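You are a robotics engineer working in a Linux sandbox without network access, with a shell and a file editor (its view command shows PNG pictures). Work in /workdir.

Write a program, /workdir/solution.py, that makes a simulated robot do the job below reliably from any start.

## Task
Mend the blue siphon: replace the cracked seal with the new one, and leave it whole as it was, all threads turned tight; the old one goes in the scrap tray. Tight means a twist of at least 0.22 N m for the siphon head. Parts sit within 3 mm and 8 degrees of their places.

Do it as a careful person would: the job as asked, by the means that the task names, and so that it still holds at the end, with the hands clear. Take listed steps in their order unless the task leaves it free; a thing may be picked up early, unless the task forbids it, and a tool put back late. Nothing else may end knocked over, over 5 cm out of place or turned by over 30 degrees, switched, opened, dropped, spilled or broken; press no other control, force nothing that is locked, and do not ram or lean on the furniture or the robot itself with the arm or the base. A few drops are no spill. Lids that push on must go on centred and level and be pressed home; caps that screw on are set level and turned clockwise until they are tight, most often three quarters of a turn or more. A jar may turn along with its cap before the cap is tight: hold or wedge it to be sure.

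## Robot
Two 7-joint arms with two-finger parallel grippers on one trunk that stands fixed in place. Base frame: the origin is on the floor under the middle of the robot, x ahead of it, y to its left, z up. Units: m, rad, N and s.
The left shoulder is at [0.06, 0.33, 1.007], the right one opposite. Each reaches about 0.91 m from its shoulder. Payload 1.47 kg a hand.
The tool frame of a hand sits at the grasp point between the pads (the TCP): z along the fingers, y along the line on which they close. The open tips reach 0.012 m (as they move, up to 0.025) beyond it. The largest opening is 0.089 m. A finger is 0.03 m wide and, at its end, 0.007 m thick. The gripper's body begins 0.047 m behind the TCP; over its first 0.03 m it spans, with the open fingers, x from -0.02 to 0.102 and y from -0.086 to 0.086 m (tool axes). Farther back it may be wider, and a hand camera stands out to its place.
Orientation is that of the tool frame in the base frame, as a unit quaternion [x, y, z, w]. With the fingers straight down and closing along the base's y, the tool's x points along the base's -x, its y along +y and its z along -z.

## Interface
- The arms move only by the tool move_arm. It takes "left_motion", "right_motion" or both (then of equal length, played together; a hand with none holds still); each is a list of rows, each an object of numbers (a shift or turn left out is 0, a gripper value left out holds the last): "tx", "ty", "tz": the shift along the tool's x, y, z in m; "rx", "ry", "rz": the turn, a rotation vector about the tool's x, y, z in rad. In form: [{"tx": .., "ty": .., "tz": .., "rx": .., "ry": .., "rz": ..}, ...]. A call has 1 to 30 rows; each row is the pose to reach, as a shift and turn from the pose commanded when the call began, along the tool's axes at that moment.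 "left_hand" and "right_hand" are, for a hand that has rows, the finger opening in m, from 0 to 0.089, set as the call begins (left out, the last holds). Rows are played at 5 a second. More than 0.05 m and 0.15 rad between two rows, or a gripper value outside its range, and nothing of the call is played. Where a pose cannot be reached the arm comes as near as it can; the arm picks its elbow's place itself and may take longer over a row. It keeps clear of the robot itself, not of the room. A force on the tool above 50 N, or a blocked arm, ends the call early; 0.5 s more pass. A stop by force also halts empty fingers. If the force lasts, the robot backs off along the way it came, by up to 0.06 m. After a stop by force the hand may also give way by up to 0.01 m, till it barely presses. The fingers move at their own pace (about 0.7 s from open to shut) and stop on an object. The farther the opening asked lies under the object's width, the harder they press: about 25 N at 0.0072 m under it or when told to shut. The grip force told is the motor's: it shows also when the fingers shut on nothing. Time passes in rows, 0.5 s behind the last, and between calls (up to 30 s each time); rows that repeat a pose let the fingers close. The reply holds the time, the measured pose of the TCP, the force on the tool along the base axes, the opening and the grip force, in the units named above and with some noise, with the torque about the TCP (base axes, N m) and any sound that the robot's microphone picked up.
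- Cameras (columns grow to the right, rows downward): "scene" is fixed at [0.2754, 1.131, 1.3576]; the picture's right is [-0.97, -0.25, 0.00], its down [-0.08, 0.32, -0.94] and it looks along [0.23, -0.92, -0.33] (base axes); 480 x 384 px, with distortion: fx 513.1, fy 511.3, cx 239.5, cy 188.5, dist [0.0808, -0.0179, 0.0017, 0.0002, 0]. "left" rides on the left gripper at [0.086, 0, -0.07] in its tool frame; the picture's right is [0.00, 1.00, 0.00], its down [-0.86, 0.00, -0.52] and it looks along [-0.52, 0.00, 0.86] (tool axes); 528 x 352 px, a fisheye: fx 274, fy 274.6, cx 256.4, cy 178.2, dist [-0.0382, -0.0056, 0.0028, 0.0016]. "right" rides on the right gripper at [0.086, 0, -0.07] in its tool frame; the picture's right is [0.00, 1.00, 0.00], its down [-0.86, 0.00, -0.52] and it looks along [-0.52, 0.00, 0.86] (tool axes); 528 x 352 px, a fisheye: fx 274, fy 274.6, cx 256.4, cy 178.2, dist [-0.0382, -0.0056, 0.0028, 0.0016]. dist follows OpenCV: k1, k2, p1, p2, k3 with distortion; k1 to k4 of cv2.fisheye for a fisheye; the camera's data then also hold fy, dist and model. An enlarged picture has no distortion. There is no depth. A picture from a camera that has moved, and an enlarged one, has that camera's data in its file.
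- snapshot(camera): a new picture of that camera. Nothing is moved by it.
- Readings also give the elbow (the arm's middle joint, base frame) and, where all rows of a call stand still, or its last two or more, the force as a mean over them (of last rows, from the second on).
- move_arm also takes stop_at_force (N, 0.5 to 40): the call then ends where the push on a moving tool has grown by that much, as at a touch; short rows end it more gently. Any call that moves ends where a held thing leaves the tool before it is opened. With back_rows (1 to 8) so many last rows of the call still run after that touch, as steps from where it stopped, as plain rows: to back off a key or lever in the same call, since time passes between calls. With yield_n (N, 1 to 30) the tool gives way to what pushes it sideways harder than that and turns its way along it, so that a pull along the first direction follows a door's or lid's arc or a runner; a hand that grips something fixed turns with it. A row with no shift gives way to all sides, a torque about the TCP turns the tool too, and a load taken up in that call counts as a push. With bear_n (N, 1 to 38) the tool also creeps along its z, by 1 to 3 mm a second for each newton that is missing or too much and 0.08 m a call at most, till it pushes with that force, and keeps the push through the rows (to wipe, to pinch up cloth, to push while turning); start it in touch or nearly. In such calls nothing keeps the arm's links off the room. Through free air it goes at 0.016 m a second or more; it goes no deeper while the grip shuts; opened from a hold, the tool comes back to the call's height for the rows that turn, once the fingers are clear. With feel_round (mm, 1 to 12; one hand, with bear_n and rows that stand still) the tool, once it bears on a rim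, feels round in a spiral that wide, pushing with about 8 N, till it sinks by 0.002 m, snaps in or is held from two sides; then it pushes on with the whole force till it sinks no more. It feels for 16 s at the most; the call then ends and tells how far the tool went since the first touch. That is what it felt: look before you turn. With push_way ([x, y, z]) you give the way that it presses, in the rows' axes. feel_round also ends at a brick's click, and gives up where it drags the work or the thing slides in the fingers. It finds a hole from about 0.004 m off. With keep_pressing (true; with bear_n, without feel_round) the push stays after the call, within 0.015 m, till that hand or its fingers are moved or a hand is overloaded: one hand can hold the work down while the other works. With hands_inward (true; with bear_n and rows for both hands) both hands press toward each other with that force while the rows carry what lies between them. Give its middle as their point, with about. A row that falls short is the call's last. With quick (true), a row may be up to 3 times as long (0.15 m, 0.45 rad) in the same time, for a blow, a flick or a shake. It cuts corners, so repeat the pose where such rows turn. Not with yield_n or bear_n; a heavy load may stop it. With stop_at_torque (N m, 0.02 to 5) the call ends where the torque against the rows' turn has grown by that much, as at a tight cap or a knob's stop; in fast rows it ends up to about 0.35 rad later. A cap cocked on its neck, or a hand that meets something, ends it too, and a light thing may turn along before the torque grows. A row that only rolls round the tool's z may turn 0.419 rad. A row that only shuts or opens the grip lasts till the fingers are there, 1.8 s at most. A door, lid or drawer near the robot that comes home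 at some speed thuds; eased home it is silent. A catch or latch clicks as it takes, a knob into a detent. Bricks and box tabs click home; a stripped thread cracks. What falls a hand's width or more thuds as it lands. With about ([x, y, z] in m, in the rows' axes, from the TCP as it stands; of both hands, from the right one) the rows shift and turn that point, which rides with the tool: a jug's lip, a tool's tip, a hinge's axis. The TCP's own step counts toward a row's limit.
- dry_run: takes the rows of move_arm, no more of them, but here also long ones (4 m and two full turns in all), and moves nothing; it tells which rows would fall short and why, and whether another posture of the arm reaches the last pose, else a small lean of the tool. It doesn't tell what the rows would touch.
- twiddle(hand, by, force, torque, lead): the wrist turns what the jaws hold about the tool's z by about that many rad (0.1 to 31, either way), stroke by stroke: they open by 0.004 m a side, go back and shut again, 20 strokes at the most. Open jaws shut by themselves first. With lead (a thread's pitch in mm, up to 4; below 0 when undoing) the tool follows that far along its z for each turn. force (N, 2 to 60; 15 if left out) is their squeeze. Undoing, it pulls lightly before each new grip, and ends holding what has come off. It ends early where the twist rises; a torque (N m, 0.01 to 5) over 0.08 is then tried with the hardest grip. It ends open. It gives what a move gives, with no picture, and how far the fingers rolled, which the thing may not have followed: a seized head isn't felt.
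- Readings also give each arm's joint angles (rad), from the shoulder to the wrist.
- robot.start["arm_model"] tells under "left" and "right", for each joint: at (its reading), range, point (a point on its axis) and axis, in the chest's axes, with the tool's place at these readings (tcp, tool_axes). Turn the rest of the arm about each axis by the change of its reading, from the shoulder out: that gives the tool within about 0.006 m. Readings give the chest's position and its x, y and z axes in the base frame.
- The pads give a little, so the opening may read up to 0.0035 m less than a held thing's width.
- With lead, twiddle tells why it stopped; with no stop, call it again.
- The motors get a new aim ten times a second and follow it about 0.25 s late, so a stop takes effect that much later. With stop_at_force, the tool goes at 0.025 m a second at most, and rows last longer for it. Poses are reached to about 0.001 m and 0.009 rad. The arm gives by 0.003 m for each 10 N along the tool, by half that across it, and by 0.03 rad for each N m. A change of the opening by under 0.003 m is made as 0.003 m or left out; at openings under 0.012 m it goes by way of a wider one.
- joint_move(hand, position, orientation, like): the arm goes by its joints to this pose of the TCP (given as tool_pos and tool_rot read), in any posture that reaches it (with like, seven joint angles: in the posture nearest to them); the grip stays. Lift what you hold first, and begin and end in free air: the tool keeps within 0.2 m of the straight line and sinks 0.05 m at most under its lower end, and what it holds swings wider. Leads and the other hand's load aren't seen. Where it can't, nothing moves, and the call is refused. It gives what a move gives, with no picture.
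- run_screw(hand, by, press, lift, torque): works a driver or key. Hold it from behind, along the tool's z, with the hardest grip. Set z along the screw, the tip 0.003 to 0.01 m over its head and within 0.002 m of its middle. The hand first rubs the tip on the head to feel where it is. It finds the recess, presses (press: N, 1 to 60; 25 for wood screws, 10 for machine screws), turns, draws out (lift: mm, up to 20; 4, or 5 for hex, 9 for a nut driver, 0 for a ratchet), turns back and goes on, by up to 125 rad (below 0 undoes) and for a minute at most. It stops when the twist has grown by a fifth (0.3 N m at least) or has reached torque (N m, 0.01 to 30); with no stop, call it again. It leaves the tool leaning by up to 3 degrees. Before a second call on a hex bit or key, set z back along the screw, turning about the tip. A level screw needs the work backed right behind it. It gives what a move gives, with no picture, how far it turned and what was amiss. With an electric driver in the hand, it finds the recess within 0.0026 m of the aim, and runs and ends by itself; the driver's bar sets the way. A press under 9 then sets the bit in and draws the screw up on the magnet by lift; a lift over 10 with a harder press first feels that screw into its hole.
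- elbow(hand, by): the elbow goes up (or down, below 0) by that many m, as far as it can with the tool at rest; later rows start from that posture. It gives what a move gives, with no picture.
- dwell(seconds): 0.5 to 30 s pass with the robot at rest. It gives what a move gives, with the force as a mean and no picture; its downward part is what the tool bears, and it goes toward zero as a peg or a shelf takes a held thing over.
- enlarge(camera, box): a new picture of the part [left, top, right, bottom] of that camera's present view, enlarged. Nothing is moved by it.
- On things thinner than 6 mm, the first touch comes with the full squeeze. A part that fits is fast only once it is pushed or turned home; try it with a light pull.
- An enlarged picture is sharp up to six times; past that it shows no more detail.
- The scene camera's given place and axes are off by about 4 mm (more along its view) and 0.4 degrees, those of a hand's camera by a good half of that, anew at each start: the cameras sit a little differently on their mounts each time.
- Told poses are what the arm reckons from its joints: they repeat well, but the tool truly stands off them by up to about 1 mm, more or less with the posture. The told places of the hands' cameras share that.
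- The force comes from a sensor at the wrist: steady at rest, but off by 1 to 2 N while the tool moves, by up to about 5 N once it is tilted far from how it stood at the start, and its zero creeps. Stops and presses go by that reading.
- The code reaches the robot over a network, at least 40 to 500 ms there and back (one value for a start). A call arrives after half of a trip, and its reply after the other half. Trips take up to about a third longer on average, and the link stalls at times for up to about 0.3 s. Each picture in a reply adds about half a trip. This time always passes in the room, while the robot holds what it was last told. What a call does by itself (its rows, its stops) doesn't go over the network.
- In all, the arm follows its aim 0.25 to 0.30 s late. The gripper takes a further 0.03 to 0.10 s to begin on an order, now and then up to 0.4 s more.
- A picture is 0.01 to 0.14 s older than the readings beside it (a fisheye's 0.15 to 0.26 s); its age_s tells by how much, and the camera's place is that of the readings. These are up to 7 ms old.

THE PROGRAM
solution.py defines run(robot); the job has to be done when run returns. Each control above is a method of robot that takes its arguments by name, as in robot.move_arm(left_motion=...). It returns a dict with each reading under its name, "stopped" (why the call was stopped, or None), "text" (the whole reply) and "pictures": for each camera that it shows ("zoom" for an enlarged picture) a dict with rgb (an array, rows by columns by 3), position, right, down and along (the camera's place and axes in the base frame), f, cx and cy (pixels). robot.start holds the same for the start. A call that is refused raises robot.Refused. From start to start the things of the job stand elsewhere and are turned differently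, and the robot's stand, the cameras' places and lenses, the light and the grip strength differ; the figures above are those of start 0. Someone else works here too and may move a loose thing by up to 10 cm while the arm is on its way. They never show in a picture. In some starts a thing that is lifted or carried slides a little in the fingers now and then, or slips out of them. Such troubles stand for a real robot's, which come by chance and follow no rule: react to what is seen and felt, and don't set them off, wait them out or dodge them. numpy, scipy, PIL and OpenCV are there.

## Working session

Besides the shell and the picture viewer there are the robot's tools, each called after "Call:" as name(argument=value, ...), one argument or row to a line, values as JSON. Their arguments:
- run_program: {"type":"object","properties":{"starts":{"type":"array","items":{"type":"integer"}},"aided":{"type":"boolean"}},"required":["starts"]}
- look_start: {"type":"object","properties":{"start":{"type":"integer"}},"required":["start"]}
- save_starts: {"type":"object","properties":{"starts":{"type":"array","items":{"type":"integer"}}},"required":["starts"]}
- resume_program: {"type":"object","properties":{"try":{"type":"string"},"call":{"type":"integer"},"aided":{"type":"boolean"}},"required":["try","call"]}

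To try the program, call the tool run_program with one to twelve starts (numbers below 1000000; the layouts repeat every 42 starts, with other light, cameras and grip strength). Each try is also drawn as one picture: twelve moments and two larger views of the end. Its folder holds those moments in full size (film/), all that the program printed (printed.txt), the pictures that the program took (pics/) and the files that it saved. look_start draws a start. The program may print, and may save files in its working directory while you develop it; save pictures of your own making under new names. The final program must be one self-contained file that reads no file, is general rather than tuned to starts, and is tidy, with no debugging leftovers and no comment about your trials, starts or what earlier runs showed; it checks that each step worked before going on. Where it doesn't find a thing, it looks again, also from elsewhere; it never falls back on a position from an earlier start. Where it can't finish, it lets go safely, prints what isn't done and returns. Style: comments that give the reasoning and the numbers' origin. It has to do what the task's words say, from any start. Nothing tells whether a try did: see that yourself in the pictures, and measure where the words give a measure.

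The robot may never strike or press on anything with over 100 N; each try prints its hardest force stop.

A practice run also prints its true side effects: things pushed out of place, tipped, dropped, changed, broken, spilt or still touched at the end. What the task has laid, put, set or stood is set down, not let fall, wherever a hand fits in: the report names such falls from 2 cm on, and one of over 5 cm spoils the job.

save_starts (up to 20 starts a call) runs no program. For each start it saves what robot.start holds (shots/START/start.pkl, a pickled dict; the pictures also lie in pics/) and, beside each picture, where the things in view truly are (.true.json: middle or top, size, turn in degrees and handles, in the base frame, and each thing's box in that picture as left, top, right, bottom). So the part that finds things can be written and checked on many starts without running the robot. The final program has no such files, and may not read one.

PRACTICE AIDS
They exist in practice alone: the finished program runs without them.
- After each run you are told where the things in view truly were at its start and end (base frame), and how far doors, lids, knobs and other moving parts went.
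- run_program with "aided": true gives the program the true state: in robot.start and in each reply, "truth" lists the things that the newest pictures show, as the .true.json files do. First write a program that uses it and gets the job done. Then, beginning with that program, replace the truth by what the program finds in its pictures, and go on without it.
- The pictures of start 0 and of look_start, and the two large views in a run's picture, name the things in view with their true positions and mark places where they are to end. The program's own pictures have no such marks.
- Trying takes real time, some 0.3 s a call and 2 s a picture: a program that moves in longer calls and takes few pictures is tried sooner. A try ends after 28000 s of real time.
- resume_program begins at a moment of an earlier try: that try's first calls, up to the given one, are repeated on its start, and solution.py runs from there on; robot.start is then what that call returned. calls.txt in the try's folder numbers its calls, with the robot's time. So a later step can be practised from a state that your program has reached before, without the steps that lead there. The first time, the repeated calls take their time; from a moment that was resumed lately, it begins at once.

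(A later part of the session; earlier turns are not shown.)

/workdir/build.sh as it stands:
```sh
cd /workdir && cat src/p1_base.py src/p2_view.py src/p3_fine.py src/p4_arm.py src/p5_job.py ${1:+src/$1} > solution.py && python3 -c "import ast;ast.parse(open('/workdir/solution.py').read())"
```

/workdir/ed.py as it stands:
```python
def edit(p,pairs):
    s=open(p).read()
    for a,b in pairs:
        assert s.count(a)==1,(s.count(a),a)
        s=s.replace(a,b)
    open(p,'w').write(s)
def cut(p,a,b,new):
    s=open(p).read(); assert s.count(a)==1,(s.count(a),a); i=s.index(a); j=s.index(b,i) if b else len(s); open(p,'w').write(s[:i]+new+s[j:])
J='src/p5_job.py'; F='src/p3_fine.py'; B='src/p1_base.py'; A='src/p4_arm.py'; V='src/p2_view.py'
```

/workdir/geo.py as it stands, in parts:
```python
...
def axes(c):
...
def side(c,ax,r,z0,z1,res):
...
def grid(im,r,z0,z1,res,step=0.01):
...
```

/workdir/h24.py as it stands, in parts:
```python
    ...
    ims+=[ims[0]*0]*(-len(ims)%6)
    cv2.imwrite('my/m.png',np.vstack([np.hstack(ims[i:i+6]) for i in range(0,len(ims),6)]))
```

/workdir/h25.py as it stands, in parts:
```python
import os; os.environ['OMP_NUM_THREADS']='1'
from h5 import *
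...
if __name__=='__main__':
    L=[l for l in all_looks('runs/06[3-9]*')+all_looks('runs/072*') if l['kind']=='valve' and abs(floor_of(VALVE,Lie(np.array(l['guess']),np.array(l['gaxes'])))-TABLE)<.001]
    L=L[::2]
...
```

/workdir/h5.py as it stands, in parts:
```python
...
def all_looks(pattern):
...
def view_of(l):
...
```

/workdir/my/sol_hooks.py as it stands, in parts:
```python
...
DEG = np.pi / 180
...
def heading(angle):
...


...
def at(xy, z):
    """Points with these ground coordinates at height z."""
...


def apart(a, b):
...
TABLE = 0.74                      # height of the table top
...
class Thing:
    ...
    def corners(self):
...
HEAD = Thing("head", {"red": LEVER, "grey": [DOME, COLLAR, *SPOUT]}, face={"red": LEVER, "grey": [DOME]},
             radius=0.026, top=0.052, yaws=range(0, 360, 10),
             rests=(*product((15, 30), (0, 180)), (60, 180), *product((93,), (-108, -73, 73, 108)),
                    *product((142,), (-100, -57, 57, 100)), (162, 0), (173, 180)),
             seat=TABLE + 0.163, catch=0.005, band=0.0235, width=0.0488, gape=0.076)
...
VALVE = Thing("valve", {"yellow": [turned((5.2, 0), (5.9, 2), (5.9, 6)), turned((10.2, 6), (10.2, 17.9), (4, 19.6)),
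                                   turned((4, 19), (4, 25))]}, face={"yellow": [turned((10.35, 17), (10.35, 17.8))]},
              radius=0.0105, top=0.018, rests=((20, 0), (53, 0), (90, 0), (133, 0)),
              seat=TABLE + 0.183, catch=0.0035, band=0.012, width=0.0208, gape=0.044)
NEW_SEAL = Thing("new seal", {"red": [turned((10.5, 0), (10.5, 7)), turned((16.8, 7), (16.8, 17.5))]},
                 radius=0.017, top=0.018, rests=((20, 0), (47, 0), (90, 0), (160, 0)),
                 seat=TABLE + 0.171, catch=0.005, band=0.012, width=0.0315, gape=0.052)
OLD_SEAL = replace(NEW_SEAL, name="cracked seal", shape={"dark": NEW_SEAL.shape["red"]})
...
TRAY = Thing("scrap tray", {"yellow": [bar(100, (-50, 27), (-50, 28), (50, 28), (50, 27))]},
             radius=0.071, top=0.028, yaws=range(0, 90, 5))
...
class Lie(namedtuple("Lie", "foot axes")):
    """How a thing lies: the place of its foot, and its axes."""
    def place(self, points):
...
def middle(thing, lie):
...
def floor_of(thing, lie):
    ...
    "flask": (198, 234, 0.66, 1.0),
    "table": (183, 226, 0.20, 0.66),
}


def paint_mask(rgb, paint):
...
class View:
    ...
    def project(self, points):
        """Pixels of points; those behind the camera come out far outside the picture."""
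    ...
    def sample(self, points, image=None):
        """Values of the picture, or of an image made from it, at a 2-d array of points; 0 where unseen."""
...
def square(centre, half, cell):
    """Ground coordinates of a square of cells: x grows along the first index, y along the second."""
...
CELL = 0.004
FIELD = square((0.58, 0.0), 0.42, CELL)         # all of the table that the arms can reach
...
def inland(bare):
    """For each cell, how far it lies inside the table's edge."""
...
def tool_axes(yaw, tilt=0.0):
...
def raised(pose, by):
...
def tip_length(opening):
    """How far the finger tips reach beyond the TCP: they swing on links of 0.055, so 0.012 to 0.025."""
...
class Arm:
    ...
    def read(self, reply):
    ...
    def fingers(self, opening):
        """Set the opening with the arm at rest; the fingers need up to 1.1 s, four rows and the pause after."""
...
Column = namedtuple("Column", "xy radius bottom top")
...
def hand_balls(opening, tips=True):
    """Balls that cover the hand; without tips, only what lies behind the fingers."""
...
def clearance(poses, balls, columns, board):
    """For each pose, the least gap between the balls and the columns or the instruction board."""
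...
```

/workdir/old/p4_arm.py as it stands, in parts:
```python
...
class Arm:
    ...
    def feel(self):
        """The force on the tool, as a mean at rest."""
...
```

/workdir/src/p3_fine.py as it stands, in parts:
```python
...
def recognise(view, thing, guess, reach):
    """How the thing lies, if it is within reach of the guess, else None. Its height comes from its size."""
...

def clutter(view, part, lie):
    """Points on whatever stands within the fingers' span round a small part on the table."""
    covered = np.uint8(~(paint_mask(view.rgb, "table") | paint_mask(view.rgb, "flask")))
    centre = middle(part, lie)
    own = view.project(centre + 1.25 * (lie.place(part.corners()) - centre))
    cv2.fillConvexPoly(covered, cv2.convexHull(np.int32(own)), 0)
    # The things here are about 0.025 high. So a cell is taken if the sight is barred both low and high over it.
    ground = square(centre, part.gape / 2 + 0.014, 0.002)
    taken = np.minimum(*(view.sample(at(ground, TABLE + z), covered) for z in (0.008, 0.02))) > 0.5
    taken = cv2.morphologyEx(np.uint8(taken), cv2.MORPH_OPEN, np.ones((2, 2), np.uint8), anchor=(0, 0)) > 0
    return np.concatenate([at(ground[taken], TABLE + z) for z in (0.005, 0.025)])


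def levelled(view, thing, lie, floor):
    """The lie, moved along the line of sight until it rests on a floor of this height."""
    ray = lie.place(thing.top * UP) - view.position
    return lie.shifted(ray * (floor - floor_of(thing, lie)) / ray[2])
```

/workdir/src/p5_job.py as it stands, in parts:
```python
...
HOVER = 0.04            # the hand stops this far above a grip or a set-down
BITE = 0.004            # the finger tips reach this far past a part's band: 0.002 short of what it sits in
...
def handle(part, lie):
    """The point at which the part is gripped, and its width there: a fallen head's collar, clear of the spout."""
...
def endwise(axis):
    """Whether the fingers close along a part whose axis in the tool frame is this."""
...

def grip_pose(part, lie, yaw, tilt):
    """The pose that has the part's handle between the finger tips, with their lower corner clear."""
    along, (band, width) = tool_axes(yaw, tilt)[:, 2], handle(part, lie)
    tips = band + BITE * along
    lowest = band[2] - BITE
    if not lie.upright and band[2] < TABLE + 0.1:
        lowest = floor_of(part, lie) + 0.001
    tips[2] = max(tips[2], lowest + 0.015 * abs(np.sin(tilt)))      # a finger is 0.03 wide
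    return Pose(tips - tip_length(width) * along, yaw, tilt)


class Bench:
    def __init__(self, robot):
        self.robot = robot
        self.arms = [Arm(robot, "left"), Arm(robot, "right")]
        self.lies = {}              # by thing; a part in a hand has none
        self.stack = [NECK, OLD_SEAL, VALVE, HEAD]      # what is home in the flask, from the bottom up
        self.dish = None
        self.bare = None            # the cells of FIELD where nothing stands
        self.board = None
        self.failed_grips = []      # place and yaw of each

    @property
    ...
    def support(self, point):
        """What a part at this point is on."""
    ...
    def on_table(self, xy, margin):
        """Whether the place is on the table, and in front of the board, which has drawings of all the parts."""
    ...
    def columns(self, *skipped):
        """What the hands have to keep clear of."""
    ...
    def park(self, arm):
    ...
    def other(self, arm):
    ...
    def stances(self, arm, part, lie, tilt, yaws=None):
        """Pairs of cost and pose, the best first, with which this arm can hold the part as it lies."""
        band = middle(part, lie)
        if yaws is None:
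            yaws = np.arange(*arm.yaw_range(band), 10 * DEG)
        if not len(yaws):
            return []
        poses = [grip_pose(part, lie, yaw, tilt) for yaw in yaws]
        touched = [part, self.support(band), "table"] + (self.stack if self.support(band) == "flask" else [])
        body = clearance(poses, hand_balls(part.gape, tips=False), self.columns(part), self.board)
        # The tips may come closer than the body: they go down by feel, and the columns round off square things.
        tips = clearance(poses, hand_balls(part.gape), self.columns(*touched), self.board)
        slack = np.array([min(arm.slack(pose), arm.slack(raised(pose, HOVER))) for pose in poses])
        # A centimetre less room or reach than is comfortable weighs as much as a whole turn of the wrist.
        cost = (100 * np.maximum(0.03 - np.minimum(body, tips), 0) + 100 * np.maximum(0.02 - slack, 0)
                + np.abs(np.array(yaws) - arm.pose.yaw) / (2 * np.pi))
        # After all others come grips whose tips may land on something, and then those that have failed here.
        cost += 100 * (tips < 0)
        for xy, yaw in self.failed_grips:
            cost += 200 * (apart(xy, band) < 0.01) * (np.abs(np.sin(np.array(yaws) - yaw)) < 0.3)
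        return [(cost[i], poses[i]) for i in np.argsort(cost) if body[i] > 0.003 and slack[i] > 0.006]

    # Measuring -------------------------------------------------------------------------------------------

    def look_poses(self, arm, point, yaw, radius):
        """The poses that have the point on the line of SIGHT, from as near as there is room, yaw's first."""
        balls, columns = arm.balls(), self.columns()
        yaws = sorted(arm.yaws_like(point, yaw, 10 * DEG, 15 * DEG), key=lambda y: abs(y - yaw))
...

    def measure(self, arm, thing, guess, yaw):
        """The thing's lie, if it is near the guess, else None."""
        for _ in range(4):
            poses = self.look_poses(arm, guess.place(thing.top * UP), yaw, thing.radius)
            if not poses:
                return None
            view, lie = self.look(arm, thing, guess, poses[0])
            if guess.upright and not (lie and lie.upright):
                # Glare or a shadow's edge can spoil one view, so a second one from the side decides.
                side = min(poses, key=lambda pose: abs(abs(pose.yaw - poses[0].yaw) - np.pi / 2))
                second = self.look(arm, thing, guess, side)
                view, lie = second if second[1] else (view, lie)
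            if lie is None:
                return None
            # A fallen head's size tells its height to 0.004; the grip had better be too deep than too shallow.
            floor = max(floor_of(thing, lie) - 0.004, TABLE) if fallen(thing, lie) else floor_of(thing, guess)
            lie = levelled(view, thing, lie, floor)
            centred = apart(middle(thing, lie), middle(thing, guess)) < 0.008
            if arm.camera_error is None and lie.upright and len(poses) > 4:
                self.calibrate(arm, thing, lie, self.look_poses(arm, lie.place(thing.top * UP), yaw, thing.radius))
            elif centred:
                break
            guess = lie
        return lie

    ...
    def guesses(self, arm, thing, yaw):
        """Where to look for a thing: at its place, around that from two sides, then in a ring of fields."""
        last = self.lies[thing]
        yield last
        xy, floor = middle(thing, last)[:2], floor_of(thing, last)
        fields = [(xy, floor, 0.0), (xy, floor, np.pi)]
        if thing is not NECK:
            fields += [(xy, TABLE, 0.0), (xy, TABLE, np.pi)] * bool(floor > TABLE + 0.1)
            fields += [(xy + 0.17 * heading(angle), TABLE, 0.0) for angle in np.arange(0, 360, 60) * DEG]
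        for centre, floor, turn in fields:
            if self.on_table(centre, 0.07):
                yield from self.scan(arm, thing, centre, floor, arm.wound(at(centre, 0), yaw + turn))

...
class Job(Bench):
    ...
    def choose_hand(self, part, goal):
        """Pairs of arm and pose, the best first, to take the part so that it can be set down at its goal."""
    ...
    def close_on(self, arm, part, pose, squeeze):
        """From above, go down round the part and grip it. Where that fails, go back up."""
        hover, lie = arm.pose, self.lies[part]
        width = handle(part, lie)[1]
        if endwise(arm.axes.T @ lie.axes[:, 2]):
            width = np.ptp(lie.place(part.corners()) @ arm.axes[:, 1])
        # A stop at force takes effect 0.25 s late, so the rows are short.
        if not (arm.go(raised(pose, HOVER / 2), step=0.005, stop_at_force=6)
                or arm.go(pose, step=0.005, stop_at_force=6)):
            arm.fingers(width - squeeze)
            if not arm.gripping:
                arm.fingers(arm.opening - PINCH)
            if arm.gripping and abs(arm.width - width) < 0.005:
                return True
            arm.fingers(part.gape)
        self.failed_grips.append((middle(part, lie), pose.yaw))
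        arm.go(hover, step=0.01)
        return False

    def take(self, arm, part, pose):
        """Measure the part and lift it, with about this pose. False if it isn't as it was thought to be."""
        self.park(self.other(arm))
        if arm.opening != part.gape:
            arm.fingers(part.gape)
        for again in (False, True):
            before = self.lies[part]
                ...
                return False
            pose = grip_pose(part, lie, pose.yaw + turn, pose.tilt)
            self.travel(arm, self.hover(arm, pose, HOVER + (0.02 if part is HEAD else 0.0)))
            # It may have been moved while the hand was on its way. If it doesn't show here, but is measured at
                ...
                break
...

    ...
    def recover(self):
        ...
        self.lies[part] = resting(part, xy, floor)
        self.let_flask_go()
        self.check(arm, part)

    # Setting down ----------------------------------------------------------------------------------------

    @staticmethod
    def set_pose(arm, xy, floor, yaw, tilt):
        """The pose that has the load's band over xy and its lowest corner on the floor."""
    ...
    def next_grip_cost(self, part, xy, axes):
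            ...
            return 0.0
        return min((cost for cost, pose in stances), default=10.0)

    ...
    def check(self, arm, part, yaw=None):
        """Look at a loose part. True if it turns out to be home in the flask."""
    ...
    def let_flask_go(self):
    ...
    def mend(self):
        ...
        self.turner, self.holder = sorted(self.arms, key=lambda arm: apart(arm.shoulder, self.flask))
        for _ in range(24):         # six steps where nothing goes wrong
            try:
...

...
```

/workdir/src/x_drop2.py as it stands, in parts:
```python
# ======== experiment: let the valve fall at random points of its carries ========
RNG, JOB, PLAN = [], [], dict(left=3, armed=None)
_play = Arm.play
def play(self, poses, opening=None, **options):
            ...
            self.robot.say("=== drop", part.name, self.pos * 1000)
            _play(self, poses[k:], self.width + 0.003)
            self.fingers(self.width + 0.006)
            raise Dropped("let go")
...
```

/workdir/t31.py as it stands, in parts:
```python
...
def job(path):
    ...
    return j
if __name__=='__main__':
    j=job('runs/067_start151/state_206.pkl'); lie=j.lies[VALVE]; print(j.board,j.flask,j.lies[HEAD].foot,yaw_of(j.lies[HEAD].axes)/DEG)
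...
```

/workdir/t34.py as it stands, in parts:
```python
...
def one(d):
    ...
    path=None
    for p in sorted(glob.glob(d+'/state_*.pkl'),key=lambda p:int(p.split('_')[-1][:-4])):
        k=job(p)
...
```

```bash
cd /workdir; mkdir -p old/src_v5d && cp src/p*.py old/src_v5d/ && python3 - <<'EOF'
from ed import *
edit(V,[('''    "table": (183, 226, 0.20, 0.66),
''','''    "table": (183, 226, 0.20, 0.66),
    "bluish": (160, 240, 0.11, 1.0),        # either of the last two, even in glare
''')])
cut(F,'def clutter(view, part, lie):','def levelled','''def clutter(view, part, lie):
    """The places, within the fingers' span round a small part on the table, where something else stands."""
    covered = np.uint8(~paint_mask(view.rgb, "bluish"))
    centre = middle(part, lie)
    own = view.project(centre + 1.25 * (lie.place(part.corners()) - centre))
    cv2.fillConvexPoly(covered, cv2.convexHull(np.int32(own)), 0)
    # The things here are about 0.025 high. So a cell is taken if the sight is barred both low and high over it.
    ground = square(centre, part.gape / 2 + 0.02, 0.002)
    taken = np.minimum(*(view.sample(at(ground, TABLE + z), covered) for z in (0.008, 0.02))) > 0.5
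    taken = cv2.morphologyEx(np.uint8(taken), cv2.MORPH_OPEN, np.ones((2, 2), np.uint8), anchor=(0, 0)) > 0
    return ground[::2, ::2][taken[::2, ::2]]


''')
edit(J,[
('''def grip_pose(part, lie, yaw, tilt):
    """The pose that has the part's handle between the finger tips, with their lower corner clear."""
    along, (band, width) = tool_axes(yaw, tilt)[:, 2], handle(part, lie)
    tips = band + BITE * along
''','''def grip_pose(part, lie, yaw, tilt, aside=0.0):
    """The pose that has the part's handle between the finger tips, so far off their middle, their corner clear."""
    along, (band, width) = tool_axes(yaw, tilt)[:, 2], handle(part, lie)
    tips = band + BITE * along + at(aside * heading(yaw), 0.0)
'''),
('''        self.failed_grips = []      # place and yaw of each
''','''        self.clutter = {}           # by part on the table: columns for what was last seen right next to it
        self.failed_grips = []      # place and yaw of each
'''),
('''        poses = [grip_pose(part, lie, yaw, tilt) for yaw in yaws]
        touched = [part, self.support(band), "table"] + (self.stack if self.support(band) == "flask" else [])
        body = clearance(poses, hand_balls(part.gape, tips=False), self.columns(part), self.board)
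        # The tips may come closer than the body: they go down by feel, and the columns round off square things.
        tips = clearance(poses, hand_balls(part.gape), self.columns(*touched), self.board)
        slack = np.array([min(arm.slack(pose), arm.slack(raised(pose, HOVER))) for pose in poses])
        # A centimetre less room or reach than is comfortable weighs as much as a whole turn of the wrist.
        cost = (100 * np.maximum(0.03 - np.minimum(body, tips), 0) + 100 * np.maximum(0.02 - slack, 0)
                + np.abs(np.array(yaws) - arm.pose.yaw) / (2 * np.pi))
        # After all others come grips whose tips may land on something, and then those that have failed here.
        cost += 100 * (tips < 0)
        for xy, yaw in self.failed_grips:
            cost += 200 * (apart(xy, band) < 0.01) * (np.abs(np.sin(np.array(yaws) - yaw)) < 0.3)
''','''        touched = [part, self.support(band), "table"] + (self.stack if self.support(band) == "flask" else [])
        # A part that has rolled against something may have to be taken with the edges of the wide fingers. What
        # was seen next to it is then more exact than the round columns for the square tray and dish.
        near = self.clutter.get(part, []) if lie is self.lies.get(part) else []
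        yaws, asides = np.array(list(product(yaws, (0, 0.006, -0.006, 0.011, -0.011) if near else (0,)))).T
        poses = [grip_pose(part, lie, yaw, tilt, aside) for yaw, aside in zip(yaws, asides)]
        body = clearance(poses, hand_balls(part.gape, tips=False), self.columns(part), self.board)
        # The tips, open and shut, may come closer than the body: they go down by feel.
        tips = clearance(poses, np.vstack([hand_balls(part.gape), hand_balls(part.width)]),
                         near + self.columns(*touched, *("tray", "dish") * bool(near)), self.board)
        slack = np.array([min(arm.slack(pose), arm.slack(raised(pose, HOVER))) for pose in poses])
        # A centimetre less room or reach than is comfortable weighs as much as a whole turn of the wrist.
        cost = (100 * np.maximum(0.03 - np.minimum(body, tips), 0) + 100 * np.maximum(0.02 - slack, 0)
                + np.abs(yaws - arm.pose.yaw) / (2 * np.pi) + 500 * np.abs(asides))
        # After all others come grips whose tips may land on something, and then those that have failed here.
        cost += (tips < 0) * (100 - 10000 * tips)
        for xy, yaw in self.failed_grips:
            cost += 200 * (apart(xy, band) < 0.01) * (np.abs(np.sin(yaws - yaw)) < 0.3)
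'''),
('''            lie = levelled(view, thing, lie, floor)
            centred =''','''            lie = levelled(view, thing, lie, floor)
            if thing in (VALVE, OLD_SEAL, NEW_SEAL):
                self.clutter[thing] = [Column(xy, 0.003, TABLE, TABLE + TRAY.top)
                                       for xy in clutter(view, thing, lie) if floor < TABLE + 0.001]
            centred ='''),
('''        """Where to look for a thing: at its place, around that from two sides, then in a ring of fields."""''',
 '''        """Where to look for a thing: at its place, around that from two sides, then all over the table."""'''),
('''            fields += [(xy + 0.17 * heading(angle), TABLE, 0.0) for angle in np.arange(0, 360, 60) * DEG]
        for centre, floor, turn in fields:
            if self.on_table(centre, 0.07):''','''            grid = sorted(square(xy, 0.54, 0.18).reshape(-1, 2), key=lambda centre: apart(centre, xy))
            fields += [(centre, TABLE, 0.0) for centre in grid[1:]]
        for centre, floor, turn in fields:
            if self.on_table(centre, 0.09):'''),
('''        width = handle(part, lie)[1]
        if endwise(arm.axes.T @ lie.axes[:, 2]):
            width = np.ptp(lie.place(part.corners()) @ arm.axes[:, 1])
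''','''        # A part that lies askew between the fingers may stay so, or be pushed square. Where they stop at more
        # than either width, they have caught something else with it.
        span = np.ptp(lie.place(part.corners()) @ arm.axes[:, 1])
        width = span if endwise(arm.axes.T @ lie.axes[:, 2]) else handle(part, lie)[1]
        widest = width + 0.005 if part is HEAD else max(width, span) + 0.002
'''),
('''            if arm.gripping and abs(arm.width - width) < 0.005:''','''            if arm.gripping and width - 0.005 < arm.width < widest:'''),
('''            pose = grip_pose(part, lie, pose.yaw + turn, pose.tilt)
            self.travel''','''            aside = (pose.pos - grip_pose(part, before, pose.yaw, pose.tilt).pos)[:2] @ heading(pose.yaw)
            pose = grip_pose(part, lie, pose.yaw + turn, pose.tilt, aside)
            self.travel'''),
('''        self.let_flask_go()
        self.check(arm, part)
''','''        self.let_flask_go()
        try:
            self.check(arm, part)
        except Unfinished:          # the other hand sees the table's other end, and all of it from another side
            self.park(arm)
            self.check(self.other(arm), part)
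'''),
('''        return min((cost for cost, pose in stances), default=10.0)''','''        return min([10.0] + [cost for cost, pose in stances])'''),
('''for _ in range(24):         # six steps''','''for _ in range(30):         # six steps'''),
])
EOF
sh build.sh hooks.py; grep -n "aside" src/p5_job.py | head -30
```

```text
45:def grip_pose(part, lie, yaw, tilt, aside=0.0):
48:    tips = band + BITE * along + at(aside * heading(yaw), 0.0)
189:        yaws, asides = np.array(list(product(yaws, (0, 0.006, -0.006, 0.011, -0.011) if near else (0,)))).T
190:        poses = [grip_pose(part, lie, yaw, tilt, aside) for yaw, aside in zip(yaws, asides)]
198:                + np.abs(yaws - arm.pose.yaw) / (2 * np.pi) + 500 * np.abs(asides))
454:            aside = (pose.pos - grip_pose(part, before, pose.yaw, pose.tilt).pos)[:2] @ heading(pose.yaw)
455:            pose = grip_pose(part, lie, pose.yaw + turn, pose.tilt, aside)
589:    def set_aside(self, arm):
608:            self.set_aside(arm)
629:            self.set_aside(arm)
653:        if not options:         # then it is set aside first, where there is more room
659:            {"table": self.set_aside, "tray": self.put_in_tray, "flask": self.put_in_flask}[goal](arm)
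784:        self.set_aside(turner)
827:        self.set_aside(turner)
895:                    self.set_aside(arm)
```

```bash
cd /workdir; python3 - <<'EOF'
from ed import *
edit(J,[('''            if thing in (VALVE, OLD_SEAL, NEW_SEAL):
                self.clutter[thing] = [Column(xy, 0.003, TABLE, TABLE + TRAY.top)
                                       for xy in clutter(view, thing, lie) if floor < TABLE + 0.001]
''','''            places = clutter(view, thing, lie) if thing in (VALVE, OLD_SEAL, NEW_SEAL) and floor < TABLE + 0.001 else []
            self.clutter[thing] = [Column(xy, 0.003, TABLE, TABLE + TRAY.top) for xy in places]
''')])
EOF
sh build.sh hooks.py
cat > h26.py <<'EOF'
import os; os.environ['OMP_NUM_THREADS']='1'
from h5 import all_looks, view_of
from t31 import *
import time
from multiprocessing import Pool
cv2.setNumThreads(1)
def one(l):
    d=l['png'].split('/pics')[0]
    v=view_of(l); g=Lie(np.array(l['guess']),np.array(l['gaxes'])); lie=recognise(v,VALVE,g,.025)
    if lie is None: return None
    lie=levelled(v,VALVE,lie,TABLE); c=clutter(v,VALVE,lie)
    if len(c)<3: return None
    P=[p for p in sorted(glob.glob(d+'/state_*.pkl'),key=lambda p:int(p.split('_')[-1][:-4])) if int(p.split('_')[-1][:-4])>=l['call']]
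    if not P: return None
    j=job(P[0]); j.failed_grips=[]; j.lies[VALVE]=lie; j.clutter[VALVE]=[Column(xy,.003,TABLE,TABLE+.028) for xy in c]
    t=time.time(); o=j.choose_hand(VALVE,'table'); t=time.time()-t
    im=v.rgb[:,:,::-1].copy()
    for p in v.project(at(c,TABLE+.014)): cv2.circle(im,tuple(np.int32(p)),4,(0,0,255),-1)
    txt='none'
    if o:
        arm,p=o[0]; A=tool_axes(p.yaw,p.tilt); aside=(p.pos-grip_pose(VALVE,lie,p.yaw,p.tilt).pos)[:2]@heading(p.yaw)
        for s in (-1,1):
            q=np.array([(x,s*y,tip_length(.0208)) for x,y in ((-.015,.022),(.015,.022),(.015,.029),(-.015,.029))])@A.T+p.pos; q[:,2]=TABLE+.014
            cv2.polylines(im,[np.int32(v.project(q))],True,(0,255,0),3)
        txt='%s t%.0f a%.0f %.1fs'%(arm.side[0],p.tilt/DEG,aside*1000,t)
    im=cv2.resize(im,(300,300))
    cv2.putText(im,l['png'][5:].replace('/pics/',' ')[:-9],(2,12),0,.45,(0,255,255)); cv2.putText(im,txt,(2,290),0,.6,(0,255,255),2)
    return d,np.round(lie.foot[:2]/.02).tolist(),im
if __name__=='__main__':
    L=[l for l in all_looks('runs/06[3-9]*')+all_looks('runs/072*') if l['kind']=='valve' and abs(floor_of(VALVE,Lie(np.array(l['guess']),np.array(l['gaxes'])))-TABLE)<.001]
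    S={}
    for l in L: S[(l['png'].split('/pics')[0],*np.round(np.array(l['guess'][:2])/.03))]=l
    with Pool() as P: R=[r for r in P.map(one,list(S.values()),1) if r]
    print(len(S),len(R))
    ims=[r[2] for r in R][:30]
    ims+=[ims[0]*0]*(-len(ims)%6)
    cv2.imwrite('my/m.png',np.vstack([np.hstack(ims[i:i+6]) for i in range(0,len(ims),6)]))
EOF
time python3 h26.py
```

```text
243 29
real	1m1.471s
user	1m45.021s
sys	0m14.943s
```

View /workdir/my/m.png

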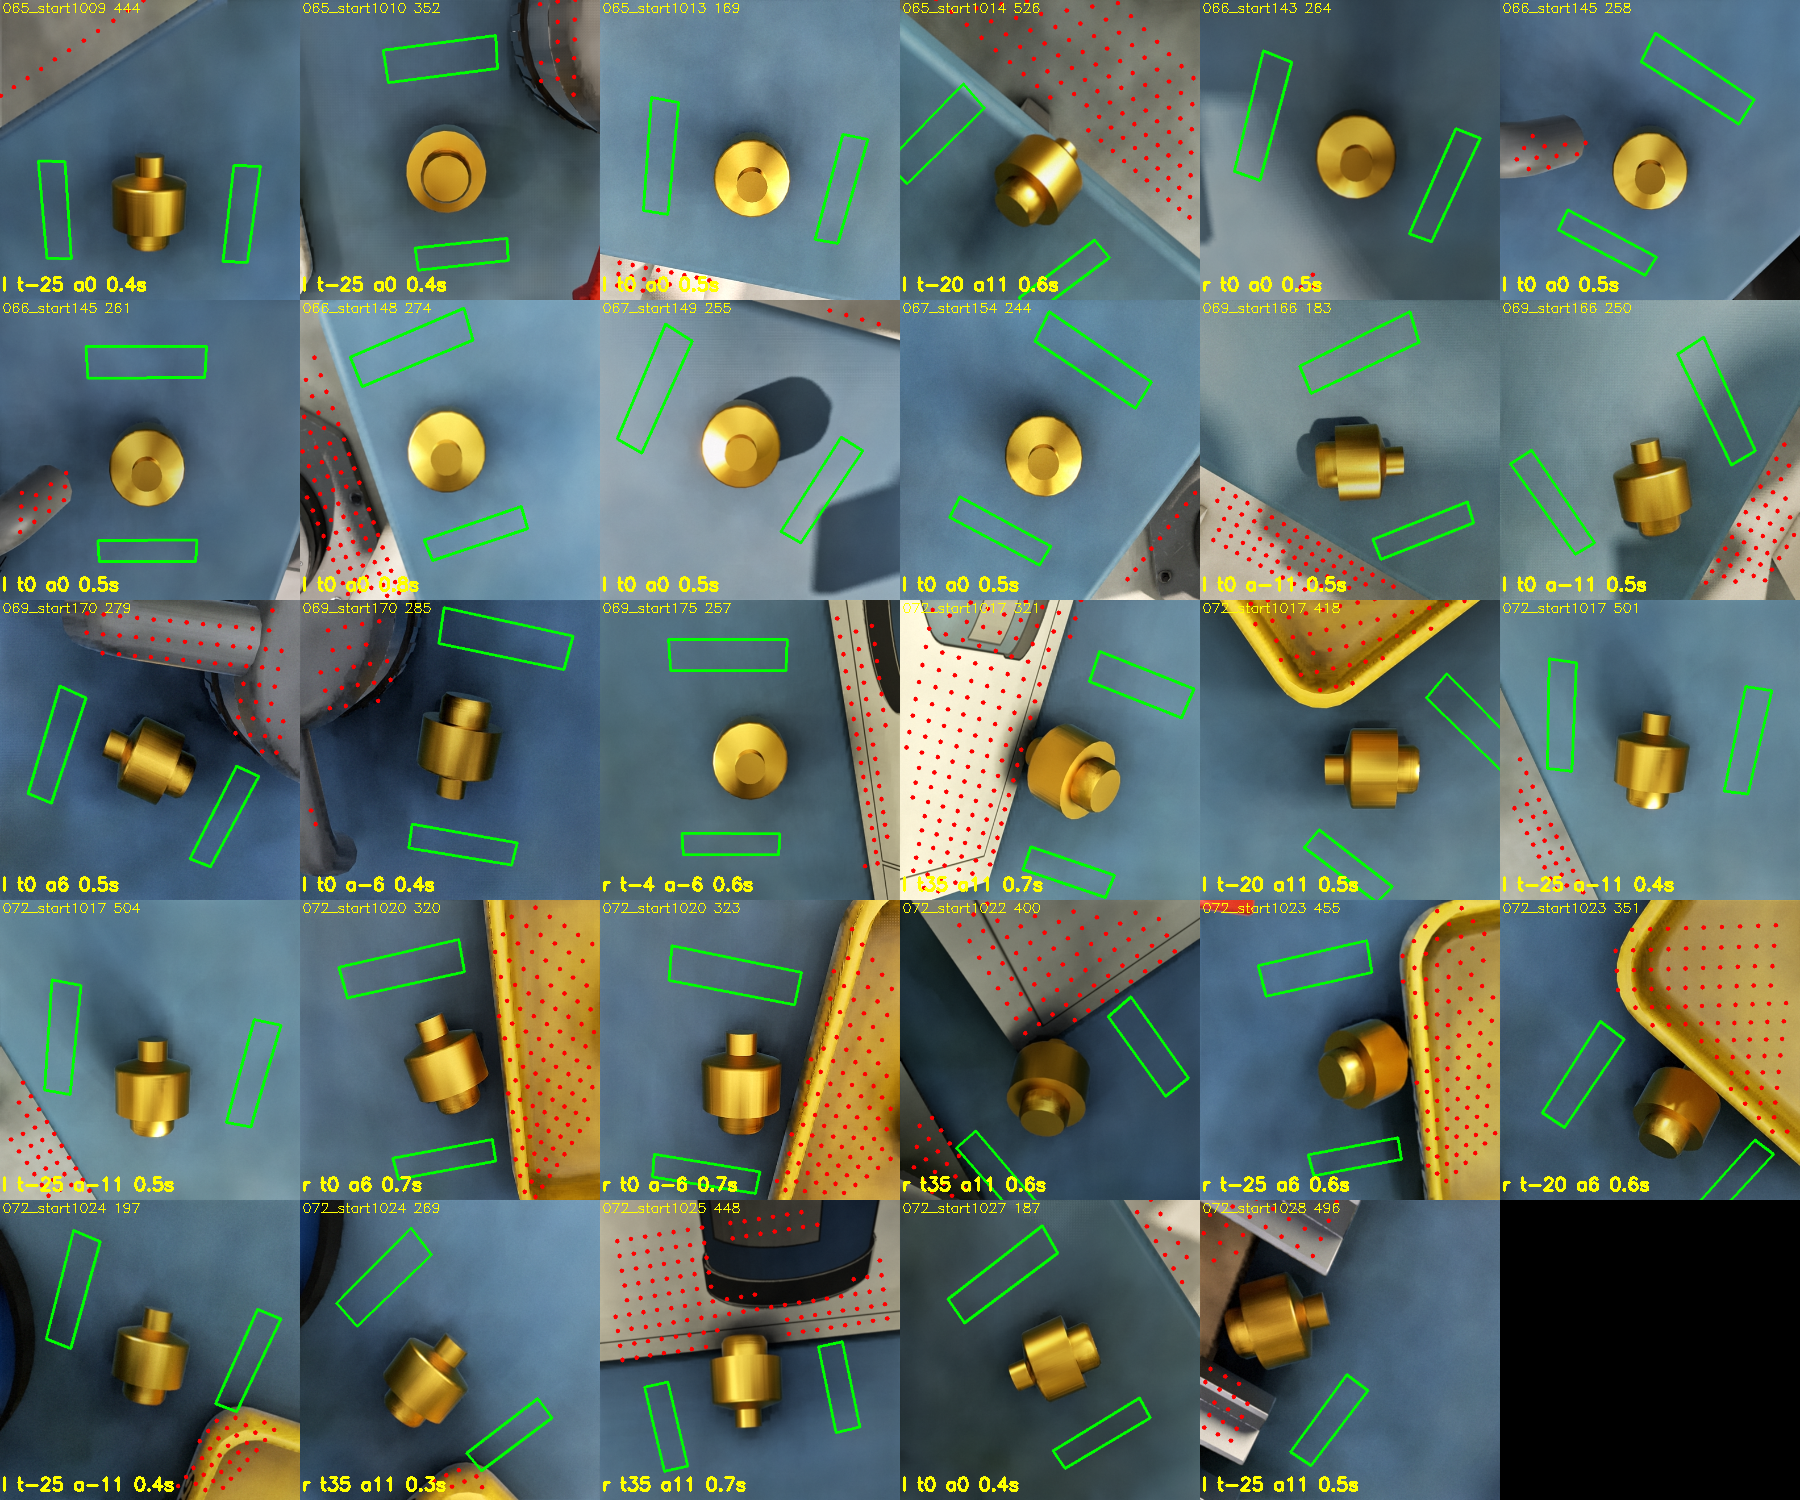

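```bash
cd /workdir; python3 - <<'EOF'
from ed import *
edit(J,[('''            places = clutter(view, thing, lie) if thing in (VALVE, OLD_SEAL, NEW_SEAL) and floor < TABLE + 0.001 else []
            self.clutter[thing] = [Column(xy, 0.003, TABLE, TABLE + TRAY.top) for xy in places]
''','''            self.note_clutter(view, thing, lie)
'''),
('''    def measure(self, arm, thing, guess, yaw):
''','''    def note_clutter(self, view, thing, lie):
        self.clutter[thing] = []
        if thing in (VALVE, OLD_SEAL, NEW_SEAL) and floor_of(thing, lie) < TABLE + 0.001:
            table = FIELD[inland(self.bare) > 0.016]        # beyond its edge, it is the floor that shows
            self.clutter[thing] = [Column(xy, 0.003, TABLE, TABLE + TRAY.top) for xy in clutter(view, thing, lie)
                                   if np.linalg.norm(table - xy, axis=-1).min() < CELL]

    def measure(self, arm, thing, guess, yaw):
''')])
s=open('h26.py').read()
s=s.replace("j.clutter[VALVE]=[Column(xy,.003,TABLE,TABLE+.028) for xy in c]","j.note_clutter(v,VALVE,lie); c=np.array([k.xy for k in j.clutter[VALVE]]).reshape(-1,2)")
open('h26.py','w').write(s)
EOF
sh build.sh hooks.py; time python3 h26.py; time python3 t34.py 'runs/06[3-9]_start1??'
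```

```text
243 29
valve {2: 80, 1: 49, 3: 1} tmax 0.9
seal {1: 26, 2: 38, 3: 1} tmax 0.7
head {2: 42, 1: 22, 3: 1} tmax 0.2
moved {0: 158, 1: 37} tmax 0.6
real	1m2.420s
user	1m46.536s
sys	0m15.437s

real	0m58.482s
user	1m40.627s
sys	0m2.509s
```

View /workdir/my/m.png

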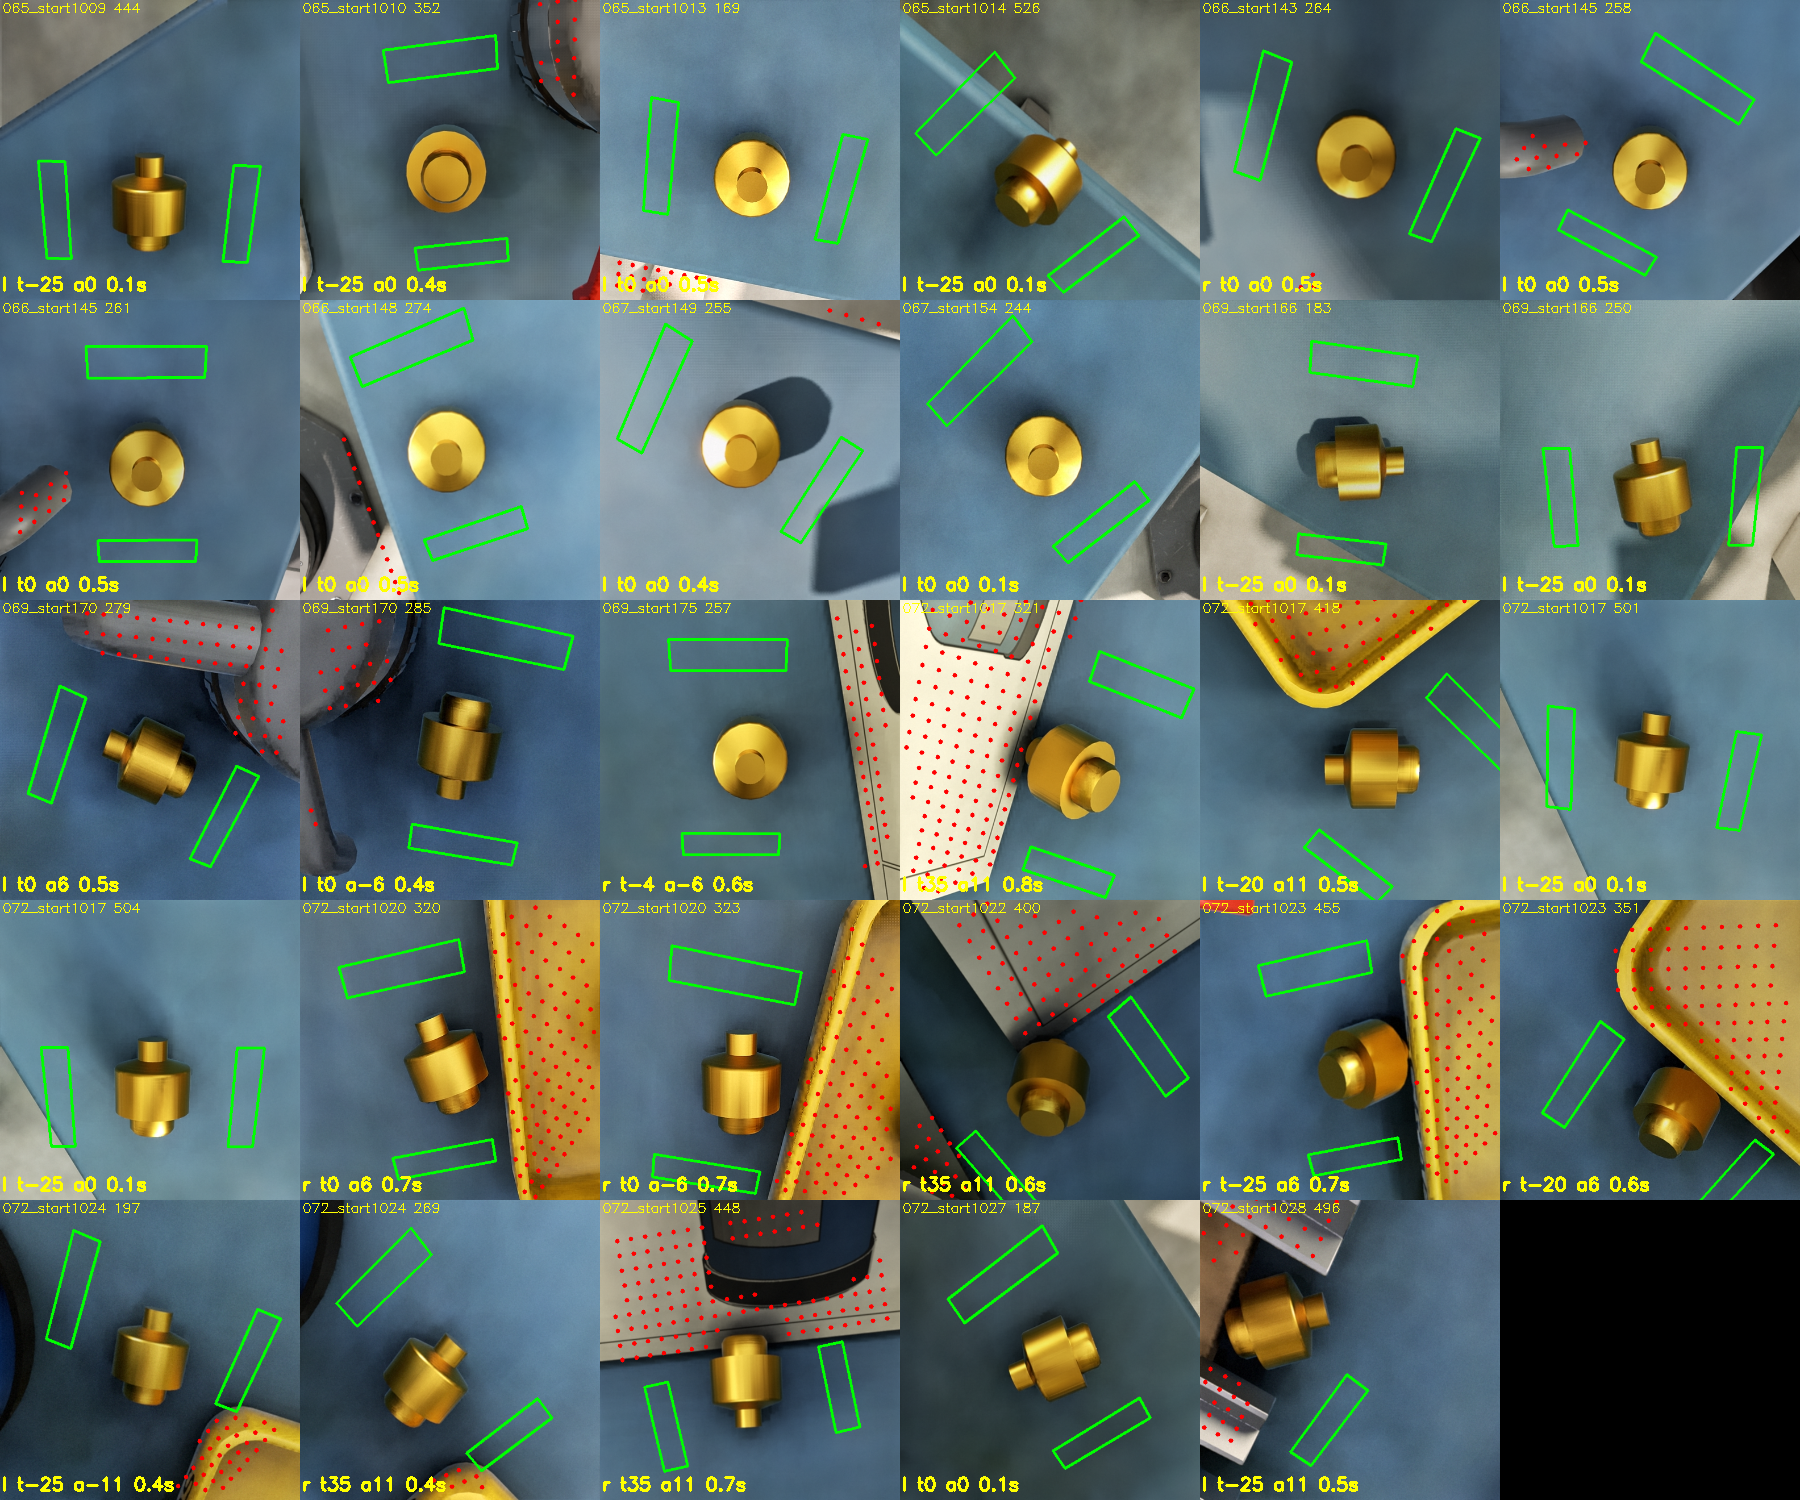

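```bash
cd /workdir; python3 - <<'EOF'
from ed import *
edit(J,[('''        yaws, asides = np.array(list(product(yaws, (0, 0.006, -0.006, 0.011, -0.011) if near else (0,)))).T
''','''        # On the side where a tilt lifts the finger's end, that must not rise by more than 0.0025.
        asides = [aside for aside in (0, 0.006, -0.006, 0.011, -0.011) if aside * tilt < 0.0025] if near else [0]
        yaws, asides = np.array(list(product(yaws, asides))).T
''')])
s=open('src/x_drop2.py').read()
s=s.replace("PLAN = [], [], dict(left=3","PLAN = [], [], dict(left=2").replace("            _play(self, poses[k:], self.width + 0.003)\n","            _play(self, poses[k:k + 3], self.width + 0.003)\n")
open('src/x_drop2.py','w').write(s)
EOF
sh build.sh hooks.py; cat src/x_drop2.py >> solution.py
```

```text
(no output)
```

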